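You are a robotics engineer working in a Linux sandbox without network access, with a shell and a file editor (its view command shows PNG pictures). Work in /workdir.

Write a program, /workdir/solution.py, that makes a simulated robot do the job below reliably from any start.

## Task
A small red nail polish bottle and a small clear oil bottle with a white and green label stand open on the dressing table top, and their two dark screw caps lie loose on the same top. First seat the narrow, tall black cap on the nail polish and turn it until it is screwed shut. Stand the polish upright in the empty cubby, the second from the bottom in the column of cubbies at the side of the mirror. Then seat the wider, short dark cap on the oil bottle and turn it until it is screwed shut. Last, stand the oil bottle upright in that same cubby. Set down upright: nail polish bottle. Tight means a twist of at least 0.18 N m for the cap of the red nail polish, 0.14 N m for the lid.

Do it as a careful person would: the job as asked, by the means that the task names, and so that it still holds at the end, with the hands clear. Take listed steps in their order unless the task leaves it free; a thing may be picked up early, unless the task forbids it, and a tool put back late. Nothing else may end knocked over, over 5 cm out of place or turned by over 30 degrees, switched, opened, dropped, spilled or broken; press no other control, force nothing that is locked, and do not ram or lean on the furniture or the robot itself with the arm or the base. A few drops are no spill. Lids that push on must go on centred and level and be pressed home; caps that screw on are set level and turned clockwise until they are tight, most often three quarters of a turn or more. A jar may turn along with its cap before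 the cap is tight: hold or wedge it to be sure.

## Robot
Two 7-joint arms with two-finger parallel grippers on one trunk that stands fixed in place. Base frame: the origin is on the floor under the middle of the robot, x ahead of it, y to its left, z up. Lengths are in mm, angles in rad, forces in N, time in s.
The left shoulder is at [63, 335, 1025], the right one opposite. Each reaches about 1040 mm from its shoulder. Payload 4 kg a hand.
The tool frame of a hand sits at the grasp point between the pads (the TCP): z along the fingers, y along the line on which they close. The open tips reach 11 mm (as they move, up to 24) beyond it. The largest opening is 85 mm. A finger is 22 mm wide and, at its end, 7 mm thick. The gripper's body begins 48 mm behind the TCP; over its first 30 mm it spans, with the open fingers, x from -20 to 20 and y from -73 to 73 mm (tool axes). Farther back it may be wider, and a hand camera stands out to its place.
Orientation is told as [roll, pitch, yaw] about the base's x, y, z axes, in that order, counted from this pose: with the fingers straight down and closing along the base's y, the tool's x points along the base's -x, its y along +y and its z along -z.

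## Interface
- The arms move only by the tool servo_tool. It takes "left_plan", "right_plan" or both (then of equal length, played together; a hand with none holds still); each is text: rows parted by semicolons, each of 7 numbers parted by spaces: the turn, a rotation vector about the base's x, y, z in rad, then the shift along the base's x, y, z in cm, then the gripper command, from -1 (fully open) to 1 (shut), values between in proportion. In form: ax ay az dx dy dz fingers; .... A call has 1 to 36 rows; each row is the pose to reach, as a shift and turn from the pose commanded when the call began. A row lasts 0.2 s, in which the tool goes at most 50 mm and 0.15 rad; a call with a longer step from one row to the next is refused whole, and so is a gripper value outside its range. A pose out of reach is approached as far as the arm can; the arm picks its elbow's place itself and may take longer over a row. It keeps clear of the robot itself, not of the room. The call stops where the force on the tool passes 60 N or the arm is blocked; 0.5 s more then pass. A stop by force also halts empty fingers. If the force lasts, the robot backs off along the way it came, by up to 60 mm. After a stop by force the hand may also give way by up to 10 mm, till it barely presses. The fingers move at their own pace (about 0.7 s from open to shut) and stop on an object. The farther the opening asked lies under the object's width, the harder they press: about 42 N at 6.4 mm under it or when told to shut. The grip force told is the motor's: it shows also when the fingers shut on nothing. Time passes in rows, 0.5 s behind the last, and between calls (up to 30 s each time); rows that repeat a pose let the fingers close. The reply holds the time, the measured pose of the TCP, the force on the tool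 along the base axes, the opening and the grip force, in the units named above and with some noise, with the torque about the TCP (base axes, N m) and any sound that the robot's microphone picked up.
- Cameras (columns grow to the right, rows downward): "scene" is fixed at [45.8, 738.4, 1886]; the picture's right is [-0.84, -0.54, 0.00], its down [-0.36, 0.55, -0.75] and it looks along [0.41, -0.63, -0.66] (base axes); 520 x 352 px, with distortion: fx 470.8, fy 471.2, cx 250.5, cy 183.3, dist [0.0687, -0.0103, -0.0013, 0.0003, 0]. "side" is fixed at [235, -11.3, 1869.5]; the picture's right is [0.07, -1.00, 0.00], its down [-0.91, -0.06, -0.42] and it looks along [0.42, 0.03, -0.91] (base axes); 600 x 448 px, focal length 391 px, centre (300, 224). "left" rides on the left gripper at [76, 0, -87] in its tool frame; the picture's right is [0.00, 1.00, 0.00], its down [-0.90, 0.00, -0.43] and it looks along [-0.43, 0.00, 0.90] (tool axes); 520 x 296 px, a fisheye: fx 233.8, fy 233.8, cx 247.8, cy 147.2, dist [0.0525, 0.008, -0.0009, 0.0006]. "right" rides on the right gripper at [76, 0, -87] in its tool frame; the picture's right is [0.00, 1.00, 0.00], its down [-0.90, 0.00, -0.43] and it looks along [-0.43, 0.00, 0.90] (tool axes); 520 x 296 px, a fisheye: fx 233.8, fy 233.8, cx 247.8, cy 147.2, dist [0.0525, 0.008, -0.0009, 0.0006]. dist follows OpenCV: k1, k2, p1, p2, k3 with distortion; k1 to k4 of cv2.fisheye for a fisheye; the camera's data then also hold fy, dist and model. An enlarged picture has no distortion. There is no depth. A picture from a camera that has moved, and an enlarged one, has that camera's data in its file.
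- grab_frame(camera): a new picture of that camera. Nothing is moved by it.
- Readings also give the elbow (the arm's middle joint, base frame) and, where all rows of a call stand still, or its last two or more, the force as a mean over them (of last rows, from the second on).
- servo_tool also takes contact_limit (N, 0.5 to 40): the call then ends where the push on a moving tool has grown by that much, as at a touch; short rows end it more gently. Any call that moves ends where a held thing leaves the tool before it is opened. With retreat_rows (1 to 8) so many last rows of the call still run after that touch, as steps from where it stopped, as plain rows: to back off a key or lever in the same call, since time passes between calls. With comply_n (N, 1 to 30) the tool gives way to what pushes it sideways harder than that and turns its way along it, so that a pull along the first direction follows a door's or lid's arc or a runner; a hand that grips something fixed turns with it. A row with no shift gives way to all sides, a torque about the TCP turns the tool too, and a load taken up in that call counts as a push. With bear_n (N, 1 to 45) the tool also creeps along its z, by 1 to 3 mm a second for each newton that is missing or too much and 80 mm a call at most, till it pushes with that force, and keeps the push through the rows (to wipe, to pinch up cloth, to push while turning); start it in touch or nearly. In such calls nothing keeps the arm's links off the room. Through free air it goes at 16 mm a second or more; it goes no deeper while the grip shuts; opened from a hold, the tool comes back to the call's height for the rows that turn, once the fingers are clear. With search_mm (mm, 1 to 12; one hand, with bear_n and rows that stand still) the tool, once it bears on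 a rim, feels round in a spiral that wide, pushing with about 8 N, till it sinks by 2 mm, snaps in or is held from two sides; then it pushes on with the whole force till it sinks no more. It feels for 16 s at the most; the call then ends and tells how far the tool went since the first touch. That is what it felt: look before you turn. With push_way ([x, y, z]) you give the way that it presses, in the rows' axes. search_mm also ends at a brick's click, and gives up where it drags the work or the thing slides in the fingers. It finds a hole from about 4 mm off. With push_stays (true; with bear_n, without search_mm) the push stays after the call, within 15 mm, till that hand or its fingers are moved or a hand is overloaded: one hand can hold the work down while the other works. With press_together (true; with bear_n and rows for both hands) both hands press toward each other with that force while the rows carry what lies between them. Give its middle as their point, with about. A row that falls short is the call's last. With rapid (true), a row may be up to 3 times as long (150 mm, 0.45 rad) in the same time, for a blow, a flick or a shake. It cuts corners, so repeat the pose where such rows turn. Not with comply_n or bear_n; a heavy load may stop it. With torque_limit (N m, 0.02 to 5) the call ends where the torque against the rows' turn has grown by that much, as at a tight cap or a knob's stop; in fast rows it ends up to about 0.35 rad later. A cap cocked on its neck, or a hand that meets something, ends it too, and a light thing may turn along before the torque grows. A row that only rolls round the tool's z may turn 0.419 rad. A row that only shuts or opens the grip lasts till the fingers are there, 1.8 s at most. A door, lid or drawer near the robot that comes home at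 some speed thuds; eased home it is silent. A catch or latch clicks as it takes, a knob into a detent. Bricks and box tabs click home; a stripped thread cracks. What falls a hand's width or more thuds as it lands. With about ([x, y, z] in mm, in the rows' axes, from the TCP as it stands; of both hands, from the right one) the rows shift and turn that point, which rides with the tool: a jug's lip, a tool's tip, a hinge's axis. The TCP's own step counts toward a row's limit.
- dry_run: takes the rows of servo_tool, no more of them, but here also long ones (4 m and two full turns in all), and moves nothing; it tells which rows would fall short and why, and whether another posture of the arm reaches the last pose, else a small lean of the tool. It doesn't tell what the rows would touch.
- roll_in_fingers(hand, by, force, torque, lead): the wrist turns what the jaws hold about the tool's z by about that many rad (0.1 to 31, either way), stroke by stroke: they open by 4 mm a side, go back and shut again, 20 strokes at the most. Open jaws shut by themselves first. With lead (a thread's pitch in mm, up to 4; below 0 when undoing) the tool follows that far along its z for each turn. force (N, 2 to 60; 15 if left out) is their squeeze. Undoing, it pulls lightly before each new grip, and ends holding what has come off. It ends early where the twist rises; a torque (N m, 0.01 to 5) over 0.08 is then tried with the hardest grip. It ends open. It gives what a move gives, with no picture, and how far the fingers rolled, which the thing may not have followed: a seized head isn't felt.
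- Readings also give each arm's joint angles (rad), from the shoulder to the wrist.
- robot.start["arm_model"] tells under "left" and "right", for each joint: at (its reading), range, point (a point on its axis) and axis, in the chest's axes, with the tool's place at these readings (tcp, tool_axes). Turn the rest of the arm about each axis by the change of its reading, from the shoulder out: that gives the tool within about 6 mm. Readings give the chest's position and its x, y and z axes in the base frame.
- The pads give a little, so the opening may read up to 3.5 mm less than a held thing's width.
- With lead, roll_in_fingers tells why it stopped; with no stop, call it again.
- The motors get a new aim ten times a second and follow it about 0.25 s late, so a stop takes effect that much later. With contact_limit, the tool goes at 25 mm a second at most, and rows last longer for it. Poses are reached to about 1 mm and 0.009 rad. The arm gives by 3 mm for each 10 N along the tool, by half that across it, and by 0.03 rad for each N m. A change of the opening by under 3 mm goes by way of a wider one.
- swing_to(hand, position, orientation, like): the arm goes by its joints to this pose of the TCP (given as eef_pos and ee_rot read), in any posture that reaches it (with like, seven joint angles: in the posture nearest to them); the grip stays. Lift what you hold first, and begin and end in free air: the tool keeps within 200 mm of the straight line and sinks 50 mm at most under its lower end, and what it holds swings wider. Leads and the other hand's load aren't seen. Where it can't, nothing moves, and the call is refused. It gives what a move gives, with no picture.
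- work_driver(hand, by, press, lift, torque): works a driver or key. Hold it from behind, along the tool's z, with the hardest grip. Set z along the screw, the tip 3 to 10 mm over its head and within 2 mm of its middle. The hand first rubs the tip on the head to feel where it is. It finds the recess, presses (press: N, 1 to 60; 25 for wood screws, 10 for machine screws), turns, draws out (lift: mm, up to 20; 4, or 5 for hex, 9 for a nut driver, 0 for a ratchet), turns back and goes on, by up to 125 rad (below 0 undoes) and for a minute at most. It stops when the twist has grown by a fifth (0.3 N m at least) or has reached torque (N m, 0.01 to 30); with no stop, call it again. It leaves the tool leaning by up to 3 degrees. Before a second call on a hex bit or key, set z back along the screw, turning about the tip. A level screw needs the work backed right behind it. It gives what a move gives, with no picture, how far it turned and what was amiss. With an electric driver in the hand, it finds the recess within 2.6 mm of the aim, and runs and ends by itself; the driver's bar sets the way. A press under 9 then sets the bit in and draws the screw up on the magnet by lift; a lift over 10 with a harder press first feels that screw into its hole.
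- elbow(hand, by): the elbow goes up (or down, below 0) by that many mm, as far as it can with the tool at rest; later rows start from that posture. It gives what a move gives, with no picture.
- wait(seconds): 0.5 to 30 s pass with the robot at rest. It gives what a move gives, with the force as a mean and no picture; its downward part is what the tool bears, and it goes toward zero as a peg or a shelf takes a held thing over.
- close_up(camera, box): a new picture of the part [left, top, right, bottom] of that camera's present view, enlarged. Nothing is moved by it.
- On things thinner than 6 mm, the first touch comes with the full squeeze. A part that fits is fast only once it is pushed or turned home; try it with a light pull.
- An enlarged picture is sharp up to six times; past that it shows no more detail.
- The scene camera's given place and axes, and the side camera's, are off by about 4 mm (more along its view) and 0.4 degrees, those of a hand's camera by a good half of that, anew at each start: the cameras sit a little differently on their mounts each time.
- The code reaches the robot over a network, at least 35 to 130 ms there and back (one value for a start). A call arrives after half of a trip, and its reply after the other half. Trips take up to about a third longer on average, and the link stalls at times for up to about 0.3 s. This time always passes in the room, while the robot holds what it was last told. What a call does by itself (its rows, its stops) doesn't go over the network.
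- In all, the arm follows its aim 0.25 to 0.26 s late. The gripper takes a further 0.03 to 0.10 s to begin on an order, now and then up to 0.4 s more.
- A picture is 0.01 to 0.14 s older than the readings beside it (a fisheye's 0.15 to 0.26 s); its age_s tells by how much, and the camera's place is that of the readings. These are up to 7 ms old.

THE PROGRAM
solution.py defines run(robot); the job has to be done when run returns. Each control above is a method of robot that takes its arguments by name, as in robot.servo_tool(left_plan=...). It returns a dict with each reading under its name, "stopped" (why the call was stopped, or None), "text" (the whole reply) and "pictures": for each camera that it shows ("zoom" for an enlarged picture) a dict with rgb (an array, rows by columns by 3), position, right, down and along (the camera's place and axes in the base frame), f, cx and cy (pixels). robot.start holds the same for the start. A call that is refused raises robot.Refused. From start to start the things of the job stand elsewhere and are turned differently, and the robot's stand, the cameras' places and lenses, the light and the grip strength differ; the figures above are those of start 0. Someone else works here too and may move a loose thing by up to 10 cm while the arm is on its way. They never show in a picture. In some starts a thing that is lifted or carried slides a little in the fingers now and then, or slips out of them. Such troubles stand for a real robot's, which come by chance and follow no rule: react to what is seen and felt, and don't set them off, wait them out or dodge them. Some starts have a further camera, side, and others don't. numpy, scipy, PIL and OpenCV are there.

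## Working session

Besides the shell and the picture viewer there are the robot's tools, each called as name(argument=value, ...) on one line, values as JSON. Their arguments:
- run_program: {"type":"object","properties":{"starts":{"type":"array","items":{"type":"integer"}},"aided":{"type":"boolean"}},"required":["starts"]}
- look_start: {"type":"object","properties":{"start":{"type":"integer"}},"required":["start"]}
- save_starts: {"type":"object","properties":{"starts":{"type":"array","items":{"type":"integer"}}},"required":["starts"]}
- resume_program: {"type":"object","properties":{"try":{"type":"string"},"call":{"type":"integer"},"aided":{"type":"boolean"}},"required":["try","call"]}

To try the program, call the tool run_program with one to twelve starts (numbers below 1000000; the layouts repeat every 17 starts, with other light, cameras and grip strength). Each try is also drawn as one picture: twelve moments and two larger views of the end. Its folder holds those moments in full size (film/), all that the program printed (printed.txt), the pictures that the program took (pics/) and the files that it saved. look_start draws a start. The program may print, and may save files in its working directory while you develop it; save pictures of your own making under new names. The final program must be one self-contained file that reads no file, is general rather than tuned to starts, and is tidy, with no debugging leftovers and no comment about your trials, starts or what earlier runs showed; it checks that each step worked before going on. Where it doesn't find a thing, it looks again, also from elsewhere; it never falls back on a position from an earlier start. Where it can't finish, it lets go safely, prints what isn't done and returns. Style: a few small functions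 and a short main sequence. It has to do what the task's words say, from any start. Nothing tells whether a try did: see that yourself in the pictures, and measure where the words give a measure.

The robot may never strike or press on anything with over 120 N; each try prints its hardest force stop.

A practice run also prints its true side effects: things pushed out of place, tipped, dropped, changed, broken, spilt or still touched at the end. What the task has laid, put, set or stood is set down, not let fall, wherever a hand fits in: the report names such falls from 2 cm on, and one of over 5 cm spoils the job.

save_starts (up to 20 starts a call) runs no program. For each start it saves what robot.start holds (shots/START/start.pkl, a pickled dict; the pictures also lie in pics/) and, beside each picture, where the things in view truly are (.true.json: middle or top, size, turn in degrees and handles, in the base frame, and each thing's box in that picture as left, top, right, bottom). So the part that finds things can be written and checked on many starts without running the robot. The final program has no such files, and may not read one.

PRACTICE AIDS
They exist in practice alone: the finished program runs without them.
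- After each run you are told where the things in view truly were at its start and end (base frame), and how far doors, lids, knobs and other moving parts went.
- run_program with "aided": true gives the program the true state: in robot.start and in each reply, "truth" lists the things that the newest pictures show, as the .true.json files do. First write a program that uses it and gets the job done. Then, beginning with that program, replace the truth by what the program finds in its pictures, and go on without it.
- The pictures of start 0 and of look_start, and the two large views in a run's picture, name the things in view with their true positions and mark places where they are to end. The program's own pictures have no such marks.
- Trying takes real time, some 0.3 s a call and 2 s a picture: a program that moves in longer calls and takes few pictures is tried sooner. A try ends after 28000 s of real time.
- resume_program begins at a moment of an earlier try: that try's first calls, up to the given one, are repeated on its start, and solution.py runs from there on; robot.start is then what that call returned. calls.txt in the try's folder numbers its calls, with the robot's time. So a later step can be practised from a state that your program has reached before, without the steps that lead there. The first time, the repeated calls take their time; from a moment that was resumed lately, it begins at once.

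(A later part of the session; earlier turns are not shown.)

View /tmp/m_side1.png

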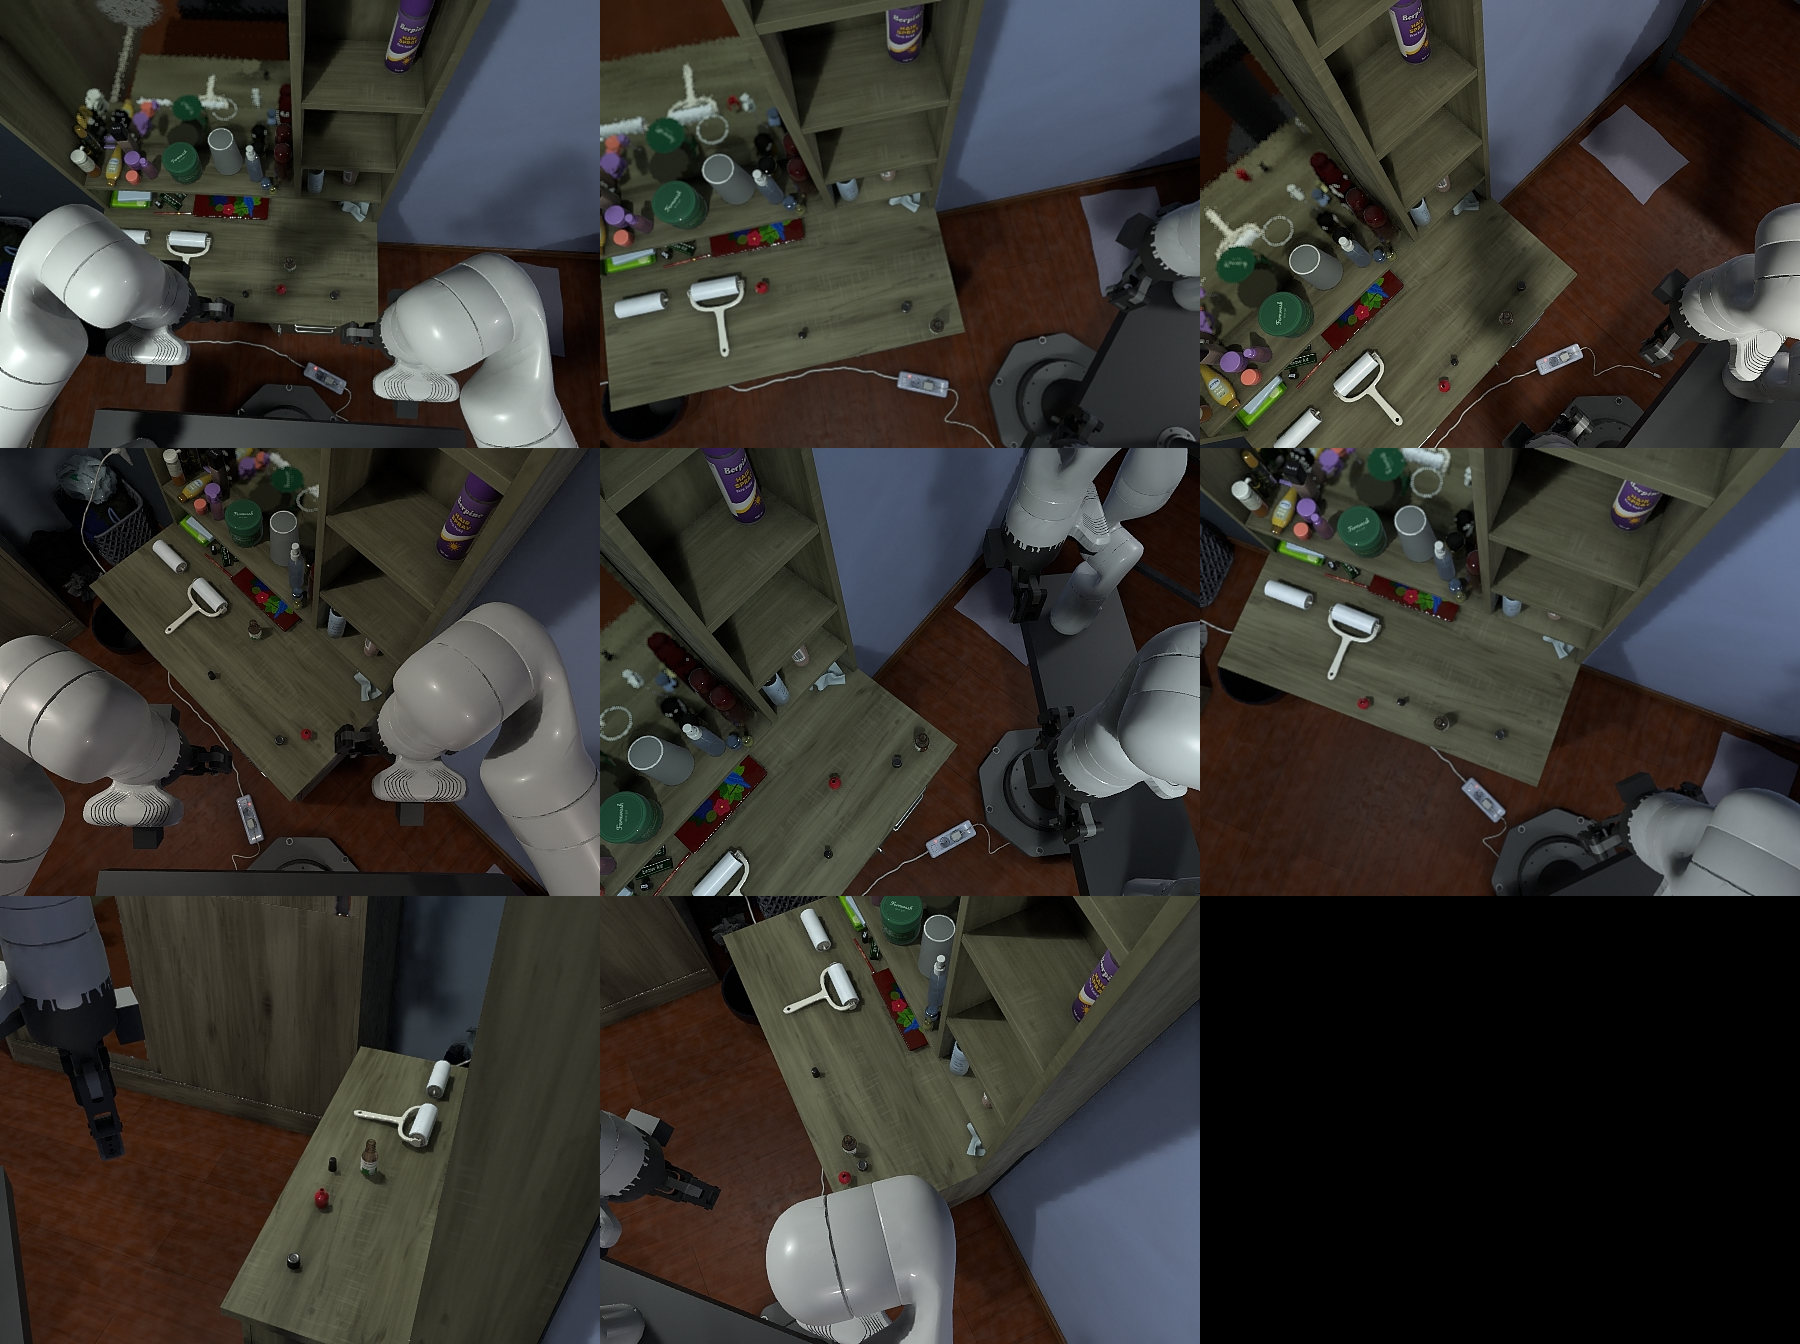

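View /tmp/m_left0.png

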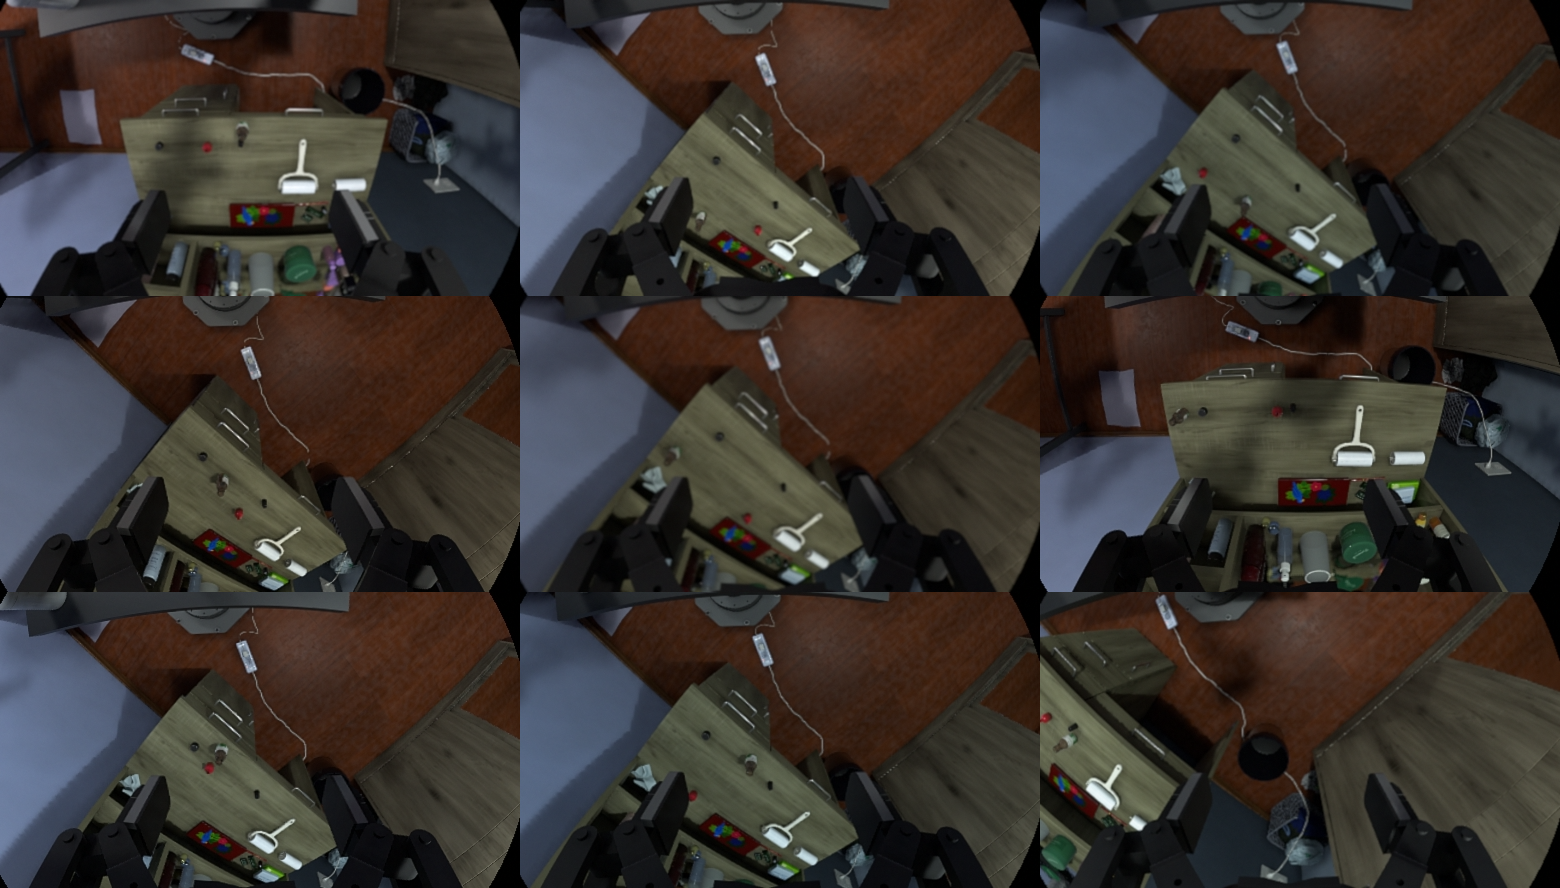

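```bash
mkdir -p /workdir/dev; cd /workdir; cat > dev/base.py <<'EOF'
import pickle, time, os
import numpy as np, cv2
from scipy.spatial.transform import Rotation as Rot
DOWN = np.diag([-1., 1., -1.])
def unit(v): v=np.asarray(v,float); return v/np.linalg.norm(v)
def aim(head, dip, cam_up=True):
    """tool axes: heading (deg), dip below horizontal (deg)"""
    h,d=np.radians([head,dip])
    z=np.array([np.cos(h)*np.cos(d),np.sin(h)*np.cos(d),-np.sin(d)])
    x=np.array([np.cos(h)*np.sin(d),np.sin(h)*np.sin(d),np.cos(d)])
    if not cam_up: x=-x
    return np.column_stack([x,np.cross(z,x),z])
class Bot:
    def __init__(s, robot):
        s.r=robot; s.last=dict(robot.start); s.grip={'left':-1.,'right':-1.}; s.n=0
    def call(s,name,quiet=False,**k):
        o=getattr(s.r,name)(**k); s.last.update(o)
        return o
    def pose(s,h):
        return np.array(s.last[h+'_eef_pos']), Rot.from_euler('xyz',s.last[h+'_ee_rot']).as_matrix()@DOWN
    def swing(s,h,p,R,like=None):
        k={} if like is None else dict(like=[float(v) for v in like])
        return s.call('swing_to',hand=h,position=[float(v) for v in p],orientation=[float(v) for v in Rot.from_matrix(R@DOWN).as_euler('xyz')],**k)
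    def move(s,h,p=None,R=None,g=None,step=30,turn=.12,hold=0,**k):
        p0,R0=s.pose(h)
        d=np.zeros(3) if p is None else np.asarray(p,float)-p0
        rv=np.zeros(3) if R is None else Rot.from_matrix(R@R0.T).as_rotvec()
        if g is not None: s.grip[h]=g
        n=max(1,int(np.ceil(max(np.linalg.norm(d)/step,np.linalg.norm(rv)/turn))))
        n=min(n,36-hold)
        rows=[np.r_[rv*t,d*t/10,s.grip[h]] for t in list(np.arange(1,n+1)/n)+[1]*hold]
        return s.call('servo_tool',**{h+'_plan':';'.join(' '.join('%.4f'%v for v in r) for r in rows)},**k)
    def pic(s,cam,box=None,name=None):
        o=s.call('grab_frame',camera=cam) if box is None else s.call('close_up',camera=cam,box=[int(v) for v in box])
        P=o['pictures'][cam if box is None else 'zoom']
        if name:
            cv2.imwrite(name+'.png',P['rgb'][...,::-1]); pickle.dump((P,{k:v for k,v in s.last.items() if k!='pictures'}),open(name+'.pkl','wb'))
        return P
def project(P,X):
    X=np.atleast_2d(X)-P['position']
    c=X@np.column_stack([P['right'],P['down'],P['along']])
    r=np.hypot(c[:,0],c[:,1])+1e-9
    if P.get('model')=='fisheye':
        t=np.arctan2(r,c[:,2]);k=P['dist']
        sc=t*(1+k[0]*t**2+k[1]*t**4+k[2]*t**6+k[3]*t**8)/r
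    else:
        sc=1/c[:,2]
        if 'dist' in P:
            q=(r*sc)**2;k=P['dist']; sc=sc*(1+k[0]*q+k[1]*q*q)
    return np.column_stack([P['cx']+P['f']*c[:,0]*sc,P['cy']+P.get('fy',P['f'])*c[:,1]*sc])
EOF
cat > dev/e1.py <<'EOF'
def run(robot):
    b=Bot(robot)
    print(os.getcwd(), os.listdir('.'))
    print([m for m in dir(robot) if not m.startswith('_')])
    print(robot.start.get('truth'))
    P=b.pic('side',[330,230,470,420],'grip_side')
    print({k:v for k,v in P.items() if k!='rgb'},P['rgb'].shape); print(b.last['text'])
    o=b.move('right',[330,-100,960]); print(o['text'])
    P=b.pic('right',name='r0')
    for nm,X in dict(oilcap=[531,-85,760],polish=[531,66,770],oil=[475,166,790]).items():
        u,v=project(P,X)[0]
        Z=b.pic('right',[u-35,v-30,u+35,v+30],'r0_'+nm)
        print({k:v for k,v in Z.items() if k!='rgb'},Z['rgb'].shape)
    o=b.move('right',[330,-250,1100])
    o=b.swing('left',[400,130,850],aim(-20,35)); print(o['text'])
    P=b.pic('left',name='l0')
    for nm,X in dict(oilcap=[531,-85,760],polish=[531,66,770],oil=[475,166,790],pcap=[528,160,765]).items():
        u,v=project(P,X)[0]; w=40 if nm!='oil' else 60
        Z=b.pic('left',[u-w,v-w,u+w,v+w],'l0_'+nm)
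        print({k:v for k,v in Z.items() if k!='rgb'},Z['rgb'].shape)
    b.pic('scene',name='scene'); b.pic('side',name='side');b.pic('right',name='r1')
EOF
cat dev/base.py dev/e1.py > solution.py
```

```text
(no output)
```

run_program(starts=[0], aided=true)

```text
start 0: the program crashed; ended at 5 s after 8 calls; force stops 0; side effects: none; picture: runs/002_start0/film.png
truly, at the start (base frame, mm): nail polish bottle middle [531.0, 66.0, 769.0], turned -34.0 degrees; second hutch cubby top [819.0, -81.0, 1078.0], turned -90.0 degrees; oil dropper bottle middle [475.0, 166.0, 790.0], turned -129.0 degrees
truly, at the end (base frame, mm): nail polish bottle middle [531.0, 66.0, 769.0], turned -34.0 degrees; second hutch cubby top [819.0, -81.0, 1078.0], turned -90.0 degrees; oil dropper bottle middle [475.0, 166.0, 790.0], turned -129.0 degrees; lid middle [530.0, -80.0, 759.0], turned -90.0 degrees
truly, parts that move: upper dressing table drawer slides from 0 (shut) to 265 (open) mm: 0 at the start, 0 to 0 on the way, 0 at the end
: [0.0, 0.0, 0.0]
left_ft_force: [-0.3, -0.7, 0.3]
left_wrist_torque: [0.01, 0.0, 0.0]
left_gripper_width: 85.0
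left_grasp_force: 0.0
left_joint angles: [0.492, 0.059, -0.009, 1.061, 0.0, 2.021, 2.641]
left_elbow: [84.5, 323.4, 1448.3]
right_eef_pos: [330.9, -99.6, 959.6]
right_ee_rot: [-0.002, 0.002, 0.0]
right_ft_force: [-0.1, 0.7, -1.1]
right_wrist_torque: [-0.02, 0.01, 0.01]
right_gripper_width: 85.2
right_grasp_force: 0.0
right_joint angles: [0.567, 0.223, -0.164, 1.909, 0.044, 1.016, 2.393]
right_elbow: [140.2, -285.5, 1435.9]
right joints allow a turn about the tool's z of: [6.283, -0.698]
chest position: [0.0, -0.1, 1024.6]
chest axes: [[1.0, 0.0, 0.0], [0.0, 1.0, 0.0], [0.0, 0.0, 1.0]]
{'position': array([ 255.3,  -99.2, 1046.4]), 'right': array([-7.e-04,  1.e+00, -1.e-03]), 'down': array([0.9032, 0.0011, 0.4292]), 'along': array([ 4.292e-01, -6.000e-04, -9.032e-01]), 'f': 1621.8, 'cx': 198.2, 'cy': -294.4, 'age_s': 0.169} (520, 520, 3)
{'position': array([ 255.3,  -99.3, 1046.4]), 'right': array([-7.e-04,  1.e+00, -7.e-04]), 'down': array([9.032e-01, 9.000e-04, 4.293e-01]), 'along': array([ 4.293e-01, -3.000e-04, -9.032e-01]), 'f': 1341.0, 'cx': -361.7, 'cy': -231.2, 'age_s': 0.202} (520, 520, 3)
{'position': array([ 255.3,  -99.3, 1046.4]), 'right': array([-6.e-04,  1.e+00, -5.e-04]), 'down': array([9.031e-01, 8.000e-04, 4.294e-01]), 'along': array([ 4.294e-01, -2.000e-04, -9.031e-01]), 'f': 1023.6, 'cx': -603.8, 'cy': -37.2, 'age_s': 0.192} (520, 520, 3)
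Traceback (most recent call last):
  File "solution.py", line 65, in run
    o=b.swing('left',[400,130,850],aim(-20,35)); print(o['text'])
  File "solution.py", line 23, in swing
    return s.call('swing_to',hand=h,position=[float(v) for v in p],orientation=[float(v) for v in Rot.from_matrix(R@DOWN).as_euler('xyz')],**k)
           ~~~~~~^^^^^^^^^^^^^^^^^^^^^^^^^^^^^^^^^^^^^^^^^^^^^^^^^^^^^^^^^^^^^^^^^^^^^^^^^^^^^^^^^^^^^^^^^^^^^^^^^^^^^^^^^^^^^^^^^^^^^^^^^^^^^^
  File "solution.py", line 17, in call
    o=getattr(s.r,name)(**k); s.last.update(o)
Refused: it found no way there; nothing moved
```

```bash
cd /workdir; ls -R runs/002_start0 | head -60; head -c 2500 runs/002_start0/printed.txt; cat runs/002_start0/calls.txt
cat > dev/mont.py <<'EOF'
import sys
from PIL import Image, ImageDraw
out,cols,scale=sys.argv[1],int(sys.argv[2]),float(sys.argv[3])
fs=sys.argv[4:]
ims=[Image.open(f).convert('RGB') for f in fs]
ims=[i.resize((int(i.width*scale),int(i.height*scale)),Image.LANCZOS) for i in ims]
w=max(i.width for i in ims);h=max(i.height for i in ims)
M=Image.new('RGB',(cols*w,-(-len(ims)//cols)*h))
for k,i in enumerate(ims):
    ImageDraw.Draw(i).text((2,2),fs[k][-34:],fill=(255,255,0)); M.paste(i,((k%cols)*w,(k//cols)*h))
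M.save(out)
EOF
```

```text
runs/002_start0:
calls.txt
film
film.png
grip_side.pkl
grip_side.png
pics
printed.txt
r0.pkl
r0.png
r0_oil.pkl
r0_oil.png
r0_oilcap.pkl
r0_oilcap.png
r0_polish.pkl
r0_polish.png
solution.py

runs/002_start0/film:
00_0s.png
01_0s.png
02_0s.png
03_5s.png
04_5s.png
05_5s.png
06_5s.png
07_5s.png
08_5s.png
09_5s.png
10_5s.png
11_5s.png

runs/002_start0/pics:
000_left.json
000_left.png
000_right.json
000_right.png
000_scene.json
000_scene.png
000_side.json
000_side.png
001_zoom.json
001_zoom.png
003_right.json
003_right.png
004_zoom.json
004_zoom.png
005_zoom.json
005_zoom.png
006_zoom.json
006_zoom.png
/workdir/runs/002_start0 ['.link', 'solution.py', 'printed.txt', 'pics']
['Refused', 'start']
[{'name': 'nail polish bottle', 'centre': [531.0, 66.0, 769.0], 'size': [27.0, 27.0, 39.0], 'yaw': -34.0, 'tilt': 0, 'foot_top_z': [750.0, 789.0]}, {'name': 'second hutch cubby', 'top': [819.0, -81.0, 1078.0], 'size': [196.0, 128.0], 'yaw': -90.0}, {'name': 'oil dropper bottle', 'centre': [475.0, 166.0, 790.0], 'size': [32.0, 32.0, 80.0], 'yaw': -129.0, 'tilt': 0, 'foot_top_z': [750.0, 830.0]}]
{'position': array([ 235. ,  -11.3, 1869.5]), 'right': array([ 0.069 , -0.9976,  0.    ]), 'down': array([-0.9059, -0.0627, -0.4188]), 'along': array([ 0.4178,  0.0289, -0.9081]), 'f': 922.8, 'cx': 64.2, 'cy': -14.1, 'age_s': 0.04} (448, 600, 3)
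2.36 times; it has an f, cx and cy of its own
time_s: 2.7
left_eef_pos: [329.9, 180.9, 1272.0]
left_ee_rot: [0.0, 0.0, 0.0]
left_ft_force: [-0.3, -0.7, 0.3]
left_wrist_torque: [0.01, 0.0, 0.0]
left_gripper_width: 85.0
left_grasp_force: 0.0
left_joint angles: [0.492, 0.059, -0.009, 1.061, 0.0, 2.021, 2.641]
left_elbow: [84.5, 323.4, 1448.3]
right_eef_pos: [330.9, -99.6, 959.6]
right_ee_rot: [-0.002, 0.002, 0.0]
right_ft_force: [-0.1, 0.7, -1.1]
right_wrist_torque: [-0.02, 0.01, 0.01]
right_gripper_width: 85.2
right_grasp_force: 0.0
right_joint angles: [0.567, 0.223, -0.164, 1.909, 0.044, 1.016, 2.393]
right_elbow: [140.2, -285.5, 1435.9]
right joints allow a turn about the tool's z of: [6.283, -0.698]
chest position: [0.0, -0.1, 1024.6]
chest axes: [[1.0, 0.0, 0.0], [0.0, 1.0, 0.0], [0.0, 0.0, 1.0]]
{'position': array([ 255.3,  -99.2, 1046.4]), 'right': array([-7.e-04,  1.e+00, -1.e-03]), 'down': array([0.9032, 0.0011, 0.4292]), 'along': array([ 4.292e-01, -6.000e-04, -9.032e-01]), 'f': 1621.8, 'cx': 198.2, 'cy': -294.4, 'age_s': 0.169} (520, 520, 3)
{'position': array([ 255.3,  -99.3, 1046.4]), 'right': array([-7.e-04,  1.e+00, -7.e-04]), 'down': array([9.032e-01, 9.000e-04, 4.293e-01]), 'along': array([ 4.293e-01, -3.000e-04, -9.032e-01]), 'f': 1341.0, 'cx': -361.7, 'cy': -231.2, 'age_s': 0.202} (520, 520, 3)
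{'position': array([ 255.3,  -99.3, 1046.4]), 'right': array([-6.e-04,  1.e+00, -5.e-04]), 'down': array([9.031e-01, 8.000e-04, 4.294e-01]), 'along': array([ 4.294e-01, -2.000e-04, -9.031e-01]), 'f': 1023.6, 'cx': -603.8, 'cy': -37.2, 'age_s': 0.192} (520, 520, 3)
Traceback (most recent call last):
2 2.7 s servo_tool
3 2.8 s grab_frame
4 2.8 s close_up
5 2.9 s close_up
6 3.0 s close_up
7 5.2 s servo_tool
```

```bash
cd /workdir/runs/002_start0; python3 ../../dev/mont.py /tmp/a.png 3 1 r0.png r0_oil.png r0_oilcap.png r0_polish.png grip_side.png
```

```text
(no output)
```

View /tmp/a.png

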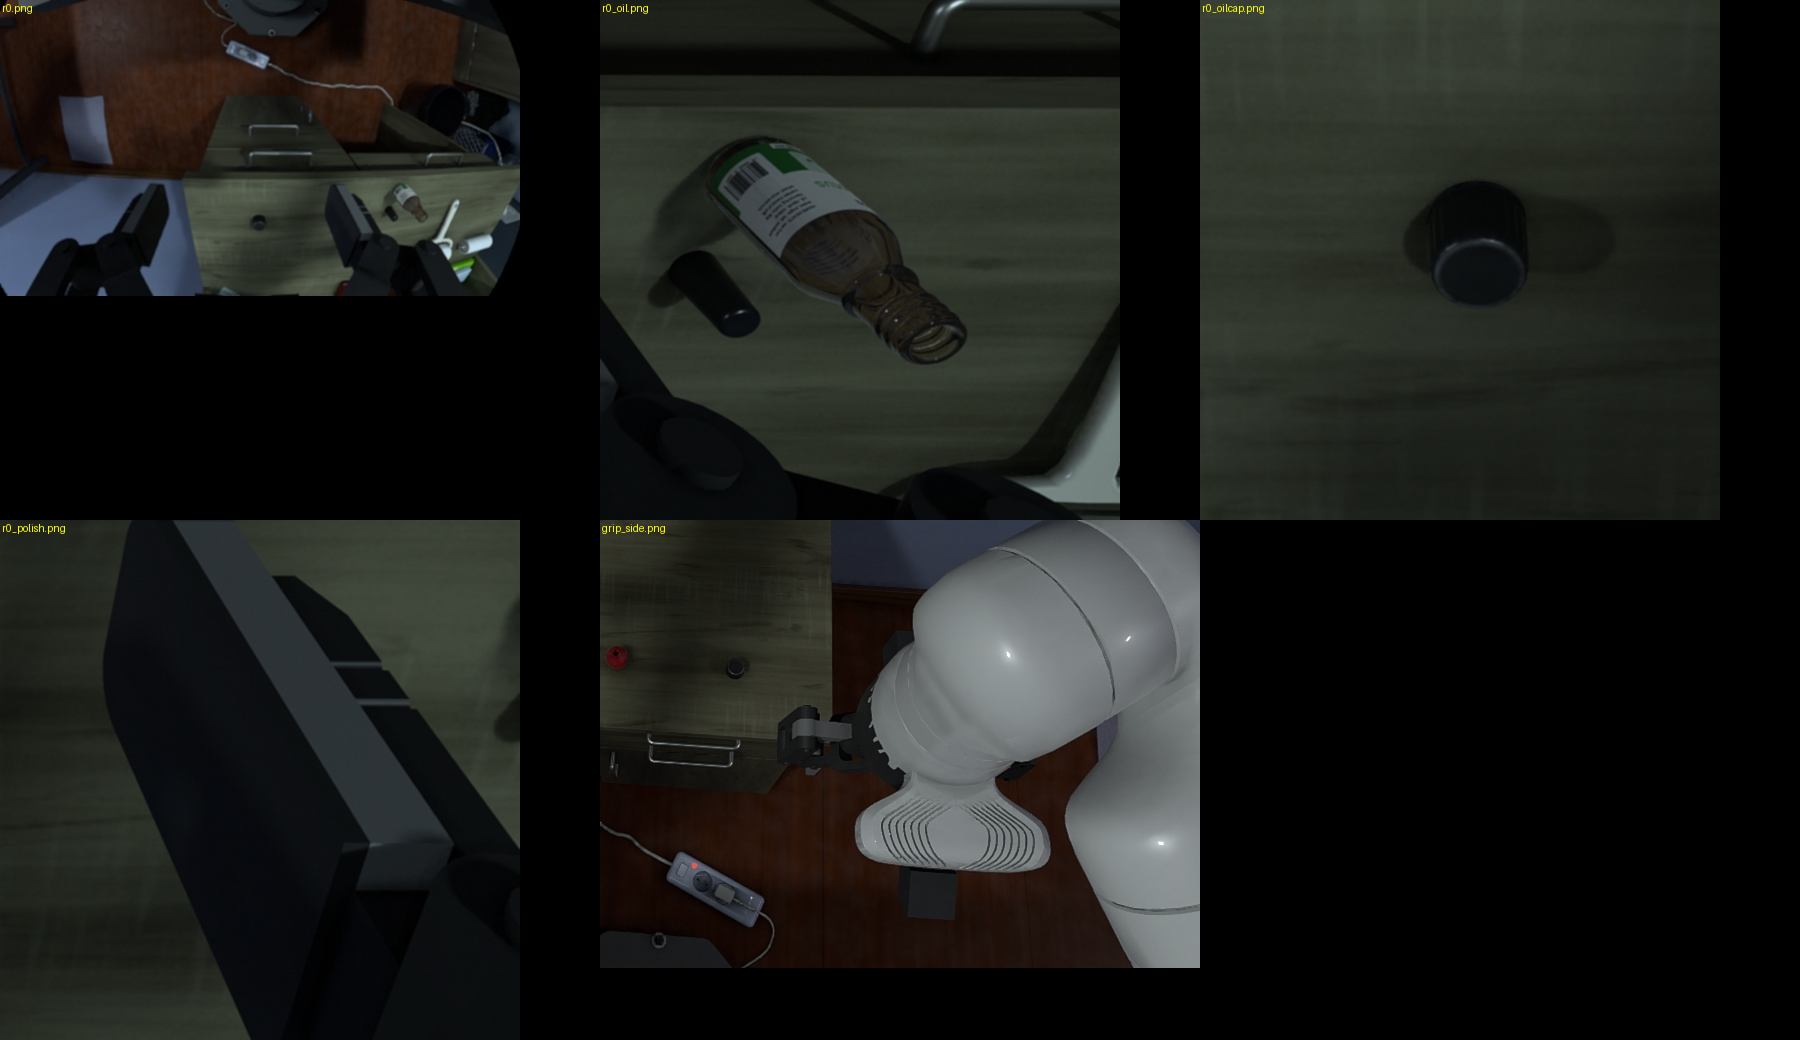

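```bash
cd /workdir; cat > dev/data.py <<'EOF'
import json,pickle,glob,sys
sys.path.insert(0,'/workdir/dev')
from base import *
def load(s):
    d=pickle.load(open(f'/workdir/shots/{s}/start.pkl','rb'))
    T={}
    for f in glob.glob(f'/workdir/shots/{s}/pics/*.true.json'):
        for t in json.load(open(f))['things']: T[t['name']]=t
    c=T['second hutch cubby']
    R=Rot.from_euler('z',c['yaw']+90,degrees=True).as_matrix(); o=np.array(c['top'])*[1,1,0]
    return d,T,R,o
def warp(P,pts):
    sh=pts.shape[:2]; uv=project(P,pts.reshape(-1,3)).reshape(*sh,2).astype(np.float32)
    return cv2.remap(P['rgb'],uv[...,0],uv[...,1],cv2.INTER_CUBIC)
def grid(im,a0,da,b0,db,step=50):
    im=im.copy();h,w=im.shape[:2]
    for v in range(-2000,2500,step):
        r=int(round((v-a0)/da)); c=int(round((v-b0)/db))
        if 0<=r<h: im[r,::6]=(255,255,0); cv2.putText(im,str(v),(0,r-2),0,.35,(255,255,0))
        if 0<=c<w: im[::6,c]=(255,255,0); cv2.putText(im,str(v),(c+2,10),0,.35,(255,255,0))
    return im
EOF
cat > /tmp/r.py <<'EOF'
import sys; sys.path.insert(0,'/workdir/dev')
from data import *
xs=np.arange(100,-500,-1.);ys=np.arange(800,-200,-1.)
X,Y=np.meshgrid(xs,ys,indexing='ij'); ims=[]
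for s in [0,1,2,3,4,10,11,14,16]:
    d,T,R,o=load(s); ims.append(warp(d['pictures']['side'],np.dstack([X,Y,X*0+750])@R.T+o))
A=grid(np.clip(np.median(ims,0)*1.8,0,255).astype(np.uint8),100,-1,800,-1)
zs=np.arange(1600,700,-1.5);ys=np.arange(800,-200,-1.5)
Z,Y=np.meshgrid(zs,ys,indexing='ij'); ims=[]
for s,c in [(0,'side'),(6,'side'),(5,'side'),(9,'side'),(7,'scene')]:
    d,T,R,o=load(s); ims.append(warp(d['pictures'][c],np.dstack([Z*0-66,Y,Z])@R.T+o))
B=grid(np.clip(ims[1]*2.5,0,255).astype(np.uint8),1600,-1.5,800,-1.5)
C=grid(np.clip(np.median(ims,0)*2.5,0,255).astype(np.uint8),1600,-1.5,800,-1.5)
M=np.zeros((1200,1340,3),np.uint8);M[:600,:1000]=A;M[600:,:667]=B;M[600:,670:1337]=C
cv2.imwrite('/tmp/a.png',M[...,::-1])
EOF
python3 /tmp/r.py
```

```text
(no output)
```

View /tmp/a.png

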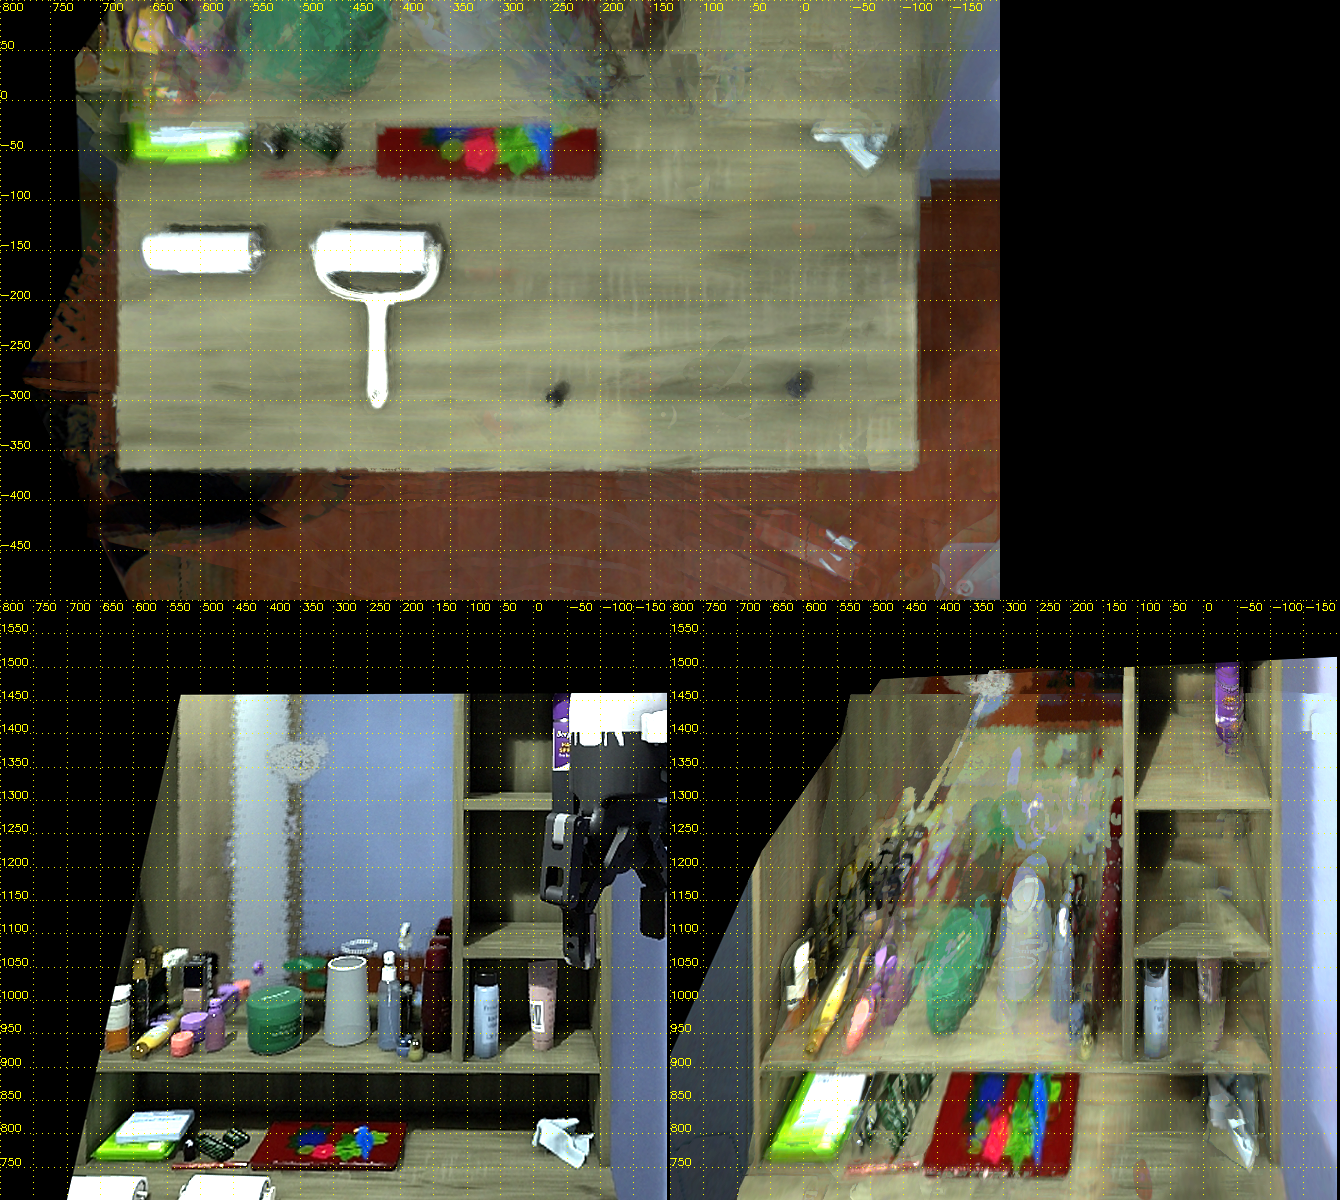

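```bash
cd /workdir; cat > dev/e2.py <<'EOF'
def run(robot):
    b=Bot(robot)
    S=robot.start['pictures']['side']; c=S['position']; print(c)
    h='right'
    p=np.array([400.,-140,1150]); b.move(h,p)
    v=p-c; az=np.degrees(np.arctan2(v[1],v[0])); print(az,v)
    def shot(n):
        p,R=b.pose(h); u,v=project(S,p-R[:,2]*110)[0]
        b.pic('side',[max(0,u-130),max(0,v-130),u+130,v+130],n); print(n,b.last['right_gripper_width'],b.last['right_joint angles'])
    for k,a in enumerate([az,az+90]):
        R=Rot.from_euler('z',a,degrees=True).as_matrix()@DOWN
        o=b.move(h,p,R,g=-1,hold=4); print(o['stopped'])
        shot(f'g{k}_open')
        b.move(h,g=0.55,hold=5); shot(f'g{k}_shut')
    for nm,X in dict(polish=[738,-76,770],oil=[604,116,790],ocap=[530,-6,760],pcap=[699,165,762]).items():
        u,v=project(S,X)[0]; w=25
        b.pic('side',[u-w,v-w,u+w,v+w],'s_'+nm)
EOF
cat dev/base.py dev/e2.py > solution.py; python3 -c "
import sys; sys.path.insert(0,'dev')
from data import *
for s in (6,7,15): print(load(s)[0]['pictures']['side']['position'])"
```

```text
[  35.5  599.4 1380.7]
[ 210.7 -552.8 1611.4]
[ 350.8 -594.  1624.3]
```

run_program(starts=[7], aided=true)

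```text
start 7: the program ran to its end; ended at 13 s after 13 calls; force stops 0; side effects: none; picture: runs/003_start7/film.png
truly, at the start (base frame, mm): nail polish bottle middle [738.0, -76.0, 769.0], turned 168.0 degrees; second hutch cubby top [734.0, -212.0, 1078.0], turned -135.0 degrees; oil dropper bottle middle [604.0, 116.0, 790.0], turned -20.0 degrees; hair spray can middle [707.0, -269.0, 1377.0], turned -135.0 degrees; lid middle [707.0, -269.0, 1444.0], turned -135.0 degrees
truly, at the end (base frame, mm): nail polish bottle middle [738.0, -76.0, 769.0], turned 168.0 degrees; second hutch cubby top [734.0, -212.0, 1078.0], turned -135.0 degrees; oil dropper bottle middle [604.0, 116.0, 790.0], turned -20.0 degrees; hand cream tube middle [709.0, -213.0, 977.0], turned -115.0 degrees; lotion cap middle [754.0, -134.0, 1024.0], turned -95.0 degrees; tube cap middle [709.0, -213.0, 913.0], turned -115.0 degrees; hair spray can middle [707.0, -269.0, 1377.0], turned -135.0 degrees; body lotion bottle middle [754.0, -134.0, 965.0], turned -95.0 degrees; lid middle [530.0, -7.0, 759.0], turned -135.0 degrees; shampoo cap middle [824.0, -94.0, 1048.0], turned -75.0 degrees; lid middle [707.0, -269.0, 1444.0], turned -135.0 degrees
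[ 210.7 -552.8 1611.4]
65.36496602254445 [ 189.3  412.8 -461.4]
None
g0_open 85.3 [-0.302, 0.677, -1.737, 1.302, 0.71, 1.881, 3.061]
g0_shut 19.0 [-0.302, 0.677, -1.737, 1.302, 0.71, 1.881, 3.061]
None
g1_open 85.3 [-0.222, 0.855, -1.995, 1.312, 0.894, 2.051, 3.06]
g1_shut 19.1 [-0.222, 0.853, -1.993, 1.312, 0.894, 2.051, 3.06]
```

```bash
cd /workdir/runs/003_start7; python3 ../../dev/mont.py /tmp/a.png 4 0.8 g0_open.png g0_shut.png g1_open.png g1_shut.png s_polish.png s_oil.png s_ocap.png s_pcap.png
```

```text
(no output)
```

View /tmp/a.png

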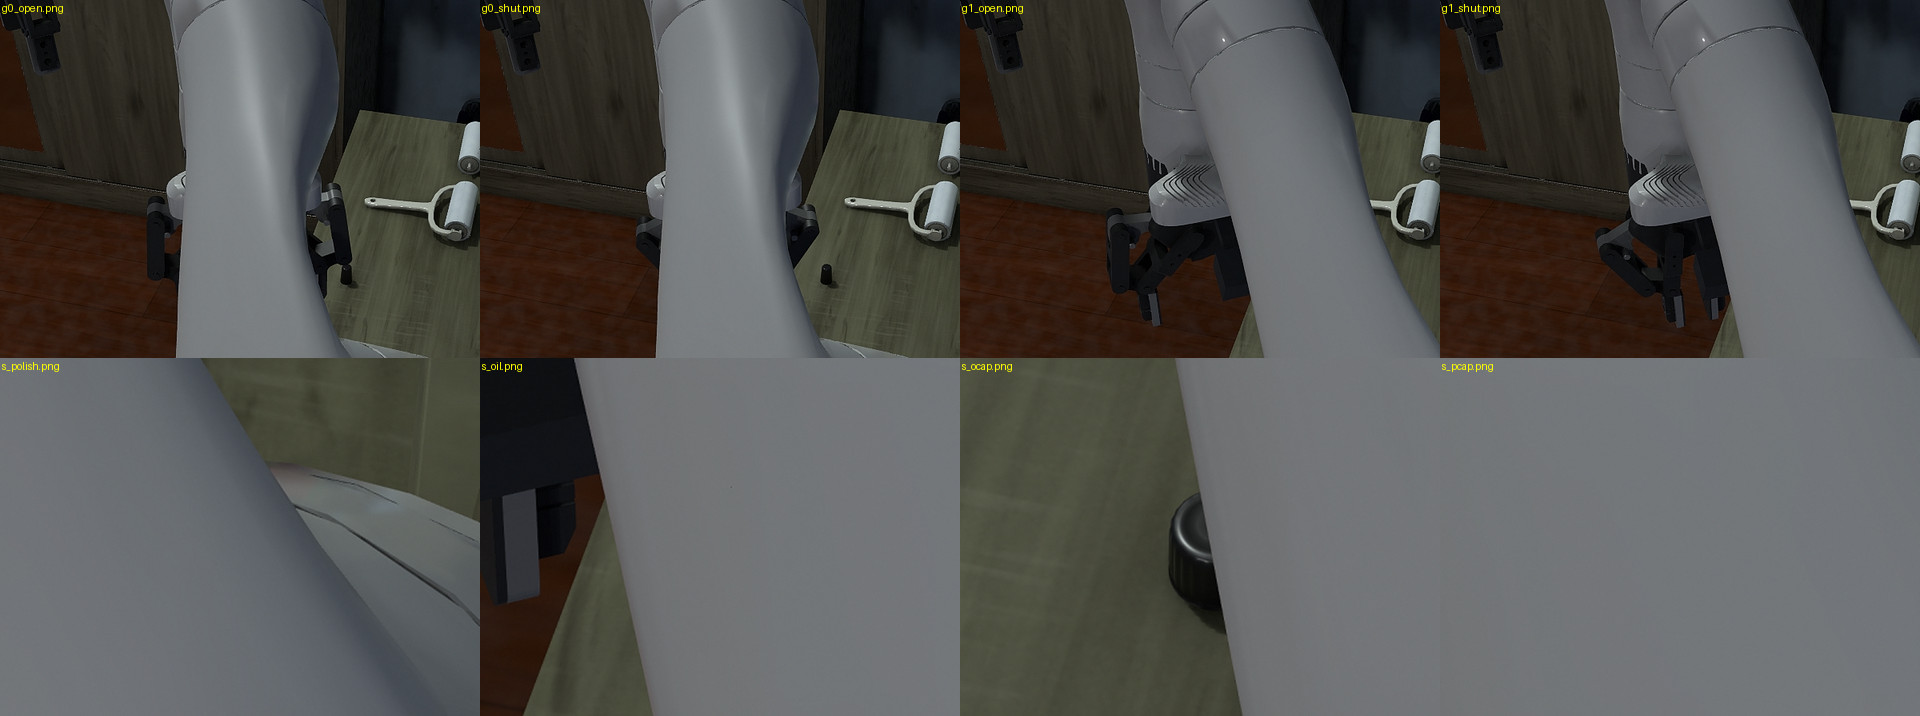

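```bash
cd /workdir; cat >> dev/base.py <<'EOF'
from scipy.optimize import least_squares
def chain(start,h,q):
    m=start['arm_model'][h]; R=np.eye(3); t=np.array(start['chest position']); pts=[]; axs=[]
    for a,p,d in zip(np.array(m['axis']),np.array(m['point']),np.asarray(q)-m['at']):
        pts.append(R@p+t); axs.append(R@a)
        Q=cv2.Rodrigues(a*d)[0]; t=t+R@(p-Q@p); R=R@Q
    return np.array(pts),R@np.array(m['tcp'])+t,R@np.array(m['tool_axes']).T
def ik(start,h,p,R,seeds=None,margin=.1):
    m=start['arm_model'][h]; lo,hi=np.array(m['range']).T+np.array([[margin],[-margin]])
    def res(q):
        pts,t,Q=chain(start,h,q)
        return np.r_[t-p,300*cv2.Rodrigues(Q@R.T)[0].ravel(),1.0*q[2]]
    out=[]
    for s in seeds or [[0,.5,0,1.5,a,b,c] for a,b,c in [(0,1,0),(0,-1,0),(1.5,-1,-1.5),(-1.5,-1,1.5),(1.5,1,-1.5),(-1.5,1,1.5),(0,1,2),(0,1,-2)]]:
        r=least_squares(res,np.clip(s,lo+1e-3,hi-1e-3),bounds=(lo,hi),max_nfev=40)
        out.append((np.linalg.norm(r.fun[:6]),r.x))
    out.sort(key=lambda e:(e[0]>2,abs(e[1][2])+.1*abs(e[1][4])+.1*abs(e[1][6])))
    return out[0]
EOF
cat > dev/e3.py <<'EOF'
def go(b,h,p,R):
    e,q=ik(b.r.start,h,np.array(p,float),R); print(h,p,'ik',round(e,1),q.round(2))
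    try:
        o=b.swing(h,p,R,q); print('  ->',o[h+'_eef_pos'],o[h+'_joint angles'],o['stopped'],o['time_s'])
    except b.r.Refused as x: print('  refused',x)
def run(robot):
    b=Bot(robot)
    h='right'
    p=np.array([380.,-190,1100]); b.move(h,p)
    go(b,'left',[400,140,1130],aim(-90,0))
    def shot(n):
        P=b.pic('left',name=n+'_w')
        p,R=b.pose(h); u,v=project(P,p-R[:,2]*100)[0]
        b.pic('left',[max(0,u-90),max(0,v-90),u+90,v+90],n); print(n,b.last['right_gripper_width'],b.last['right_joint angles'])
    for k,a in enumerate([0,-90]):
        R=Rot.from_euler('z',a,degrees=True).as_matrix()@DOWN
        o=b.move(h,p,R,g=-1,hold=4); print(o['stopped'])
        shot(f'g{k}_open')
        b.move(h,g=0.55,hold=5); shot(f'g{k}_shut')
    b.move(h,[300,-350,1200])
    go(b,'left',[470,130,830],aim(-20,15))
    P=b.pic('left',name='l0')
    for nm,X in dict(polish=[738,-76,770],oil=[604,116,790],ocap=[530,-6,760],pcap=[699,165,762]).items():
        u,v=project(P,X)[0]; w=25 if nm!='oil' else 55
        b.pic('left',[u-w,v-w,u+w,v+w],'s_'+nm)
    b.pic('scene',name='scene')
EOF
cat dev/base.py dev/e3.py > solution.py; python3 -c "
import sys; sys.path.insert(0,'dev')
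from data import *
d=load(7)[0]
t=time.time()
print(ik(d,'left',np.array([400,140,1130]),aim(-90,0)));print(ik(d,'left',np.array([470,130,830]),aim(-20,15)),time.time()-t)
for hd in (-45,-60,-90):print(ik(d,'left',np.array([500,220,830]),aim(hd,15)))
"
```

```text
(np.float64(1.9708875451534443e-06), array([-3.42211633e-01,  4.82418727e-01, -1.44115416e-03,  2.10763683e+00,
       -1.27708646e+00,  1.74631617e+00,  2.61584653e+00]))
(np.float64(67.42360009298602), array([ 0.88126274,  1.41768327,  0.06581547,  2.43073   , -0.63720133,
       -1.94204   , -0.44075263])) 0.41091084480285645
(np.float64(1.7508999376681896e-05), array([-0.41538664,  1.15716748,  0.00828895,  2.42883997,  1.13483789,
       -1.49181118,  0.41145566]))
(np.float64(6.648460084450929e-05), array([-0.4451364 ,  1.08466814,  0.04093285,  2.20287187,  1.47950222,
       -1.35580224,  0.14633607]))
(np.float64(8.635434586939262e-05), array([-0.37176595,  1.11905742,  0.05489457,  1.69895018,  2.00741096,
       -1.48576608, -0.2808179 ]))
```

```bash
cd /workdir; sed -i "s/go(b,'left',\[470,130,830\],aim(-20,15))/go(b,'left',[520,300,1000],aim(-60,15)); b.move('left',[540,270,800])/" dev/e3.py; cat dev/base.py dev/e3.py > solution.py
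```

```text
(no output)
```

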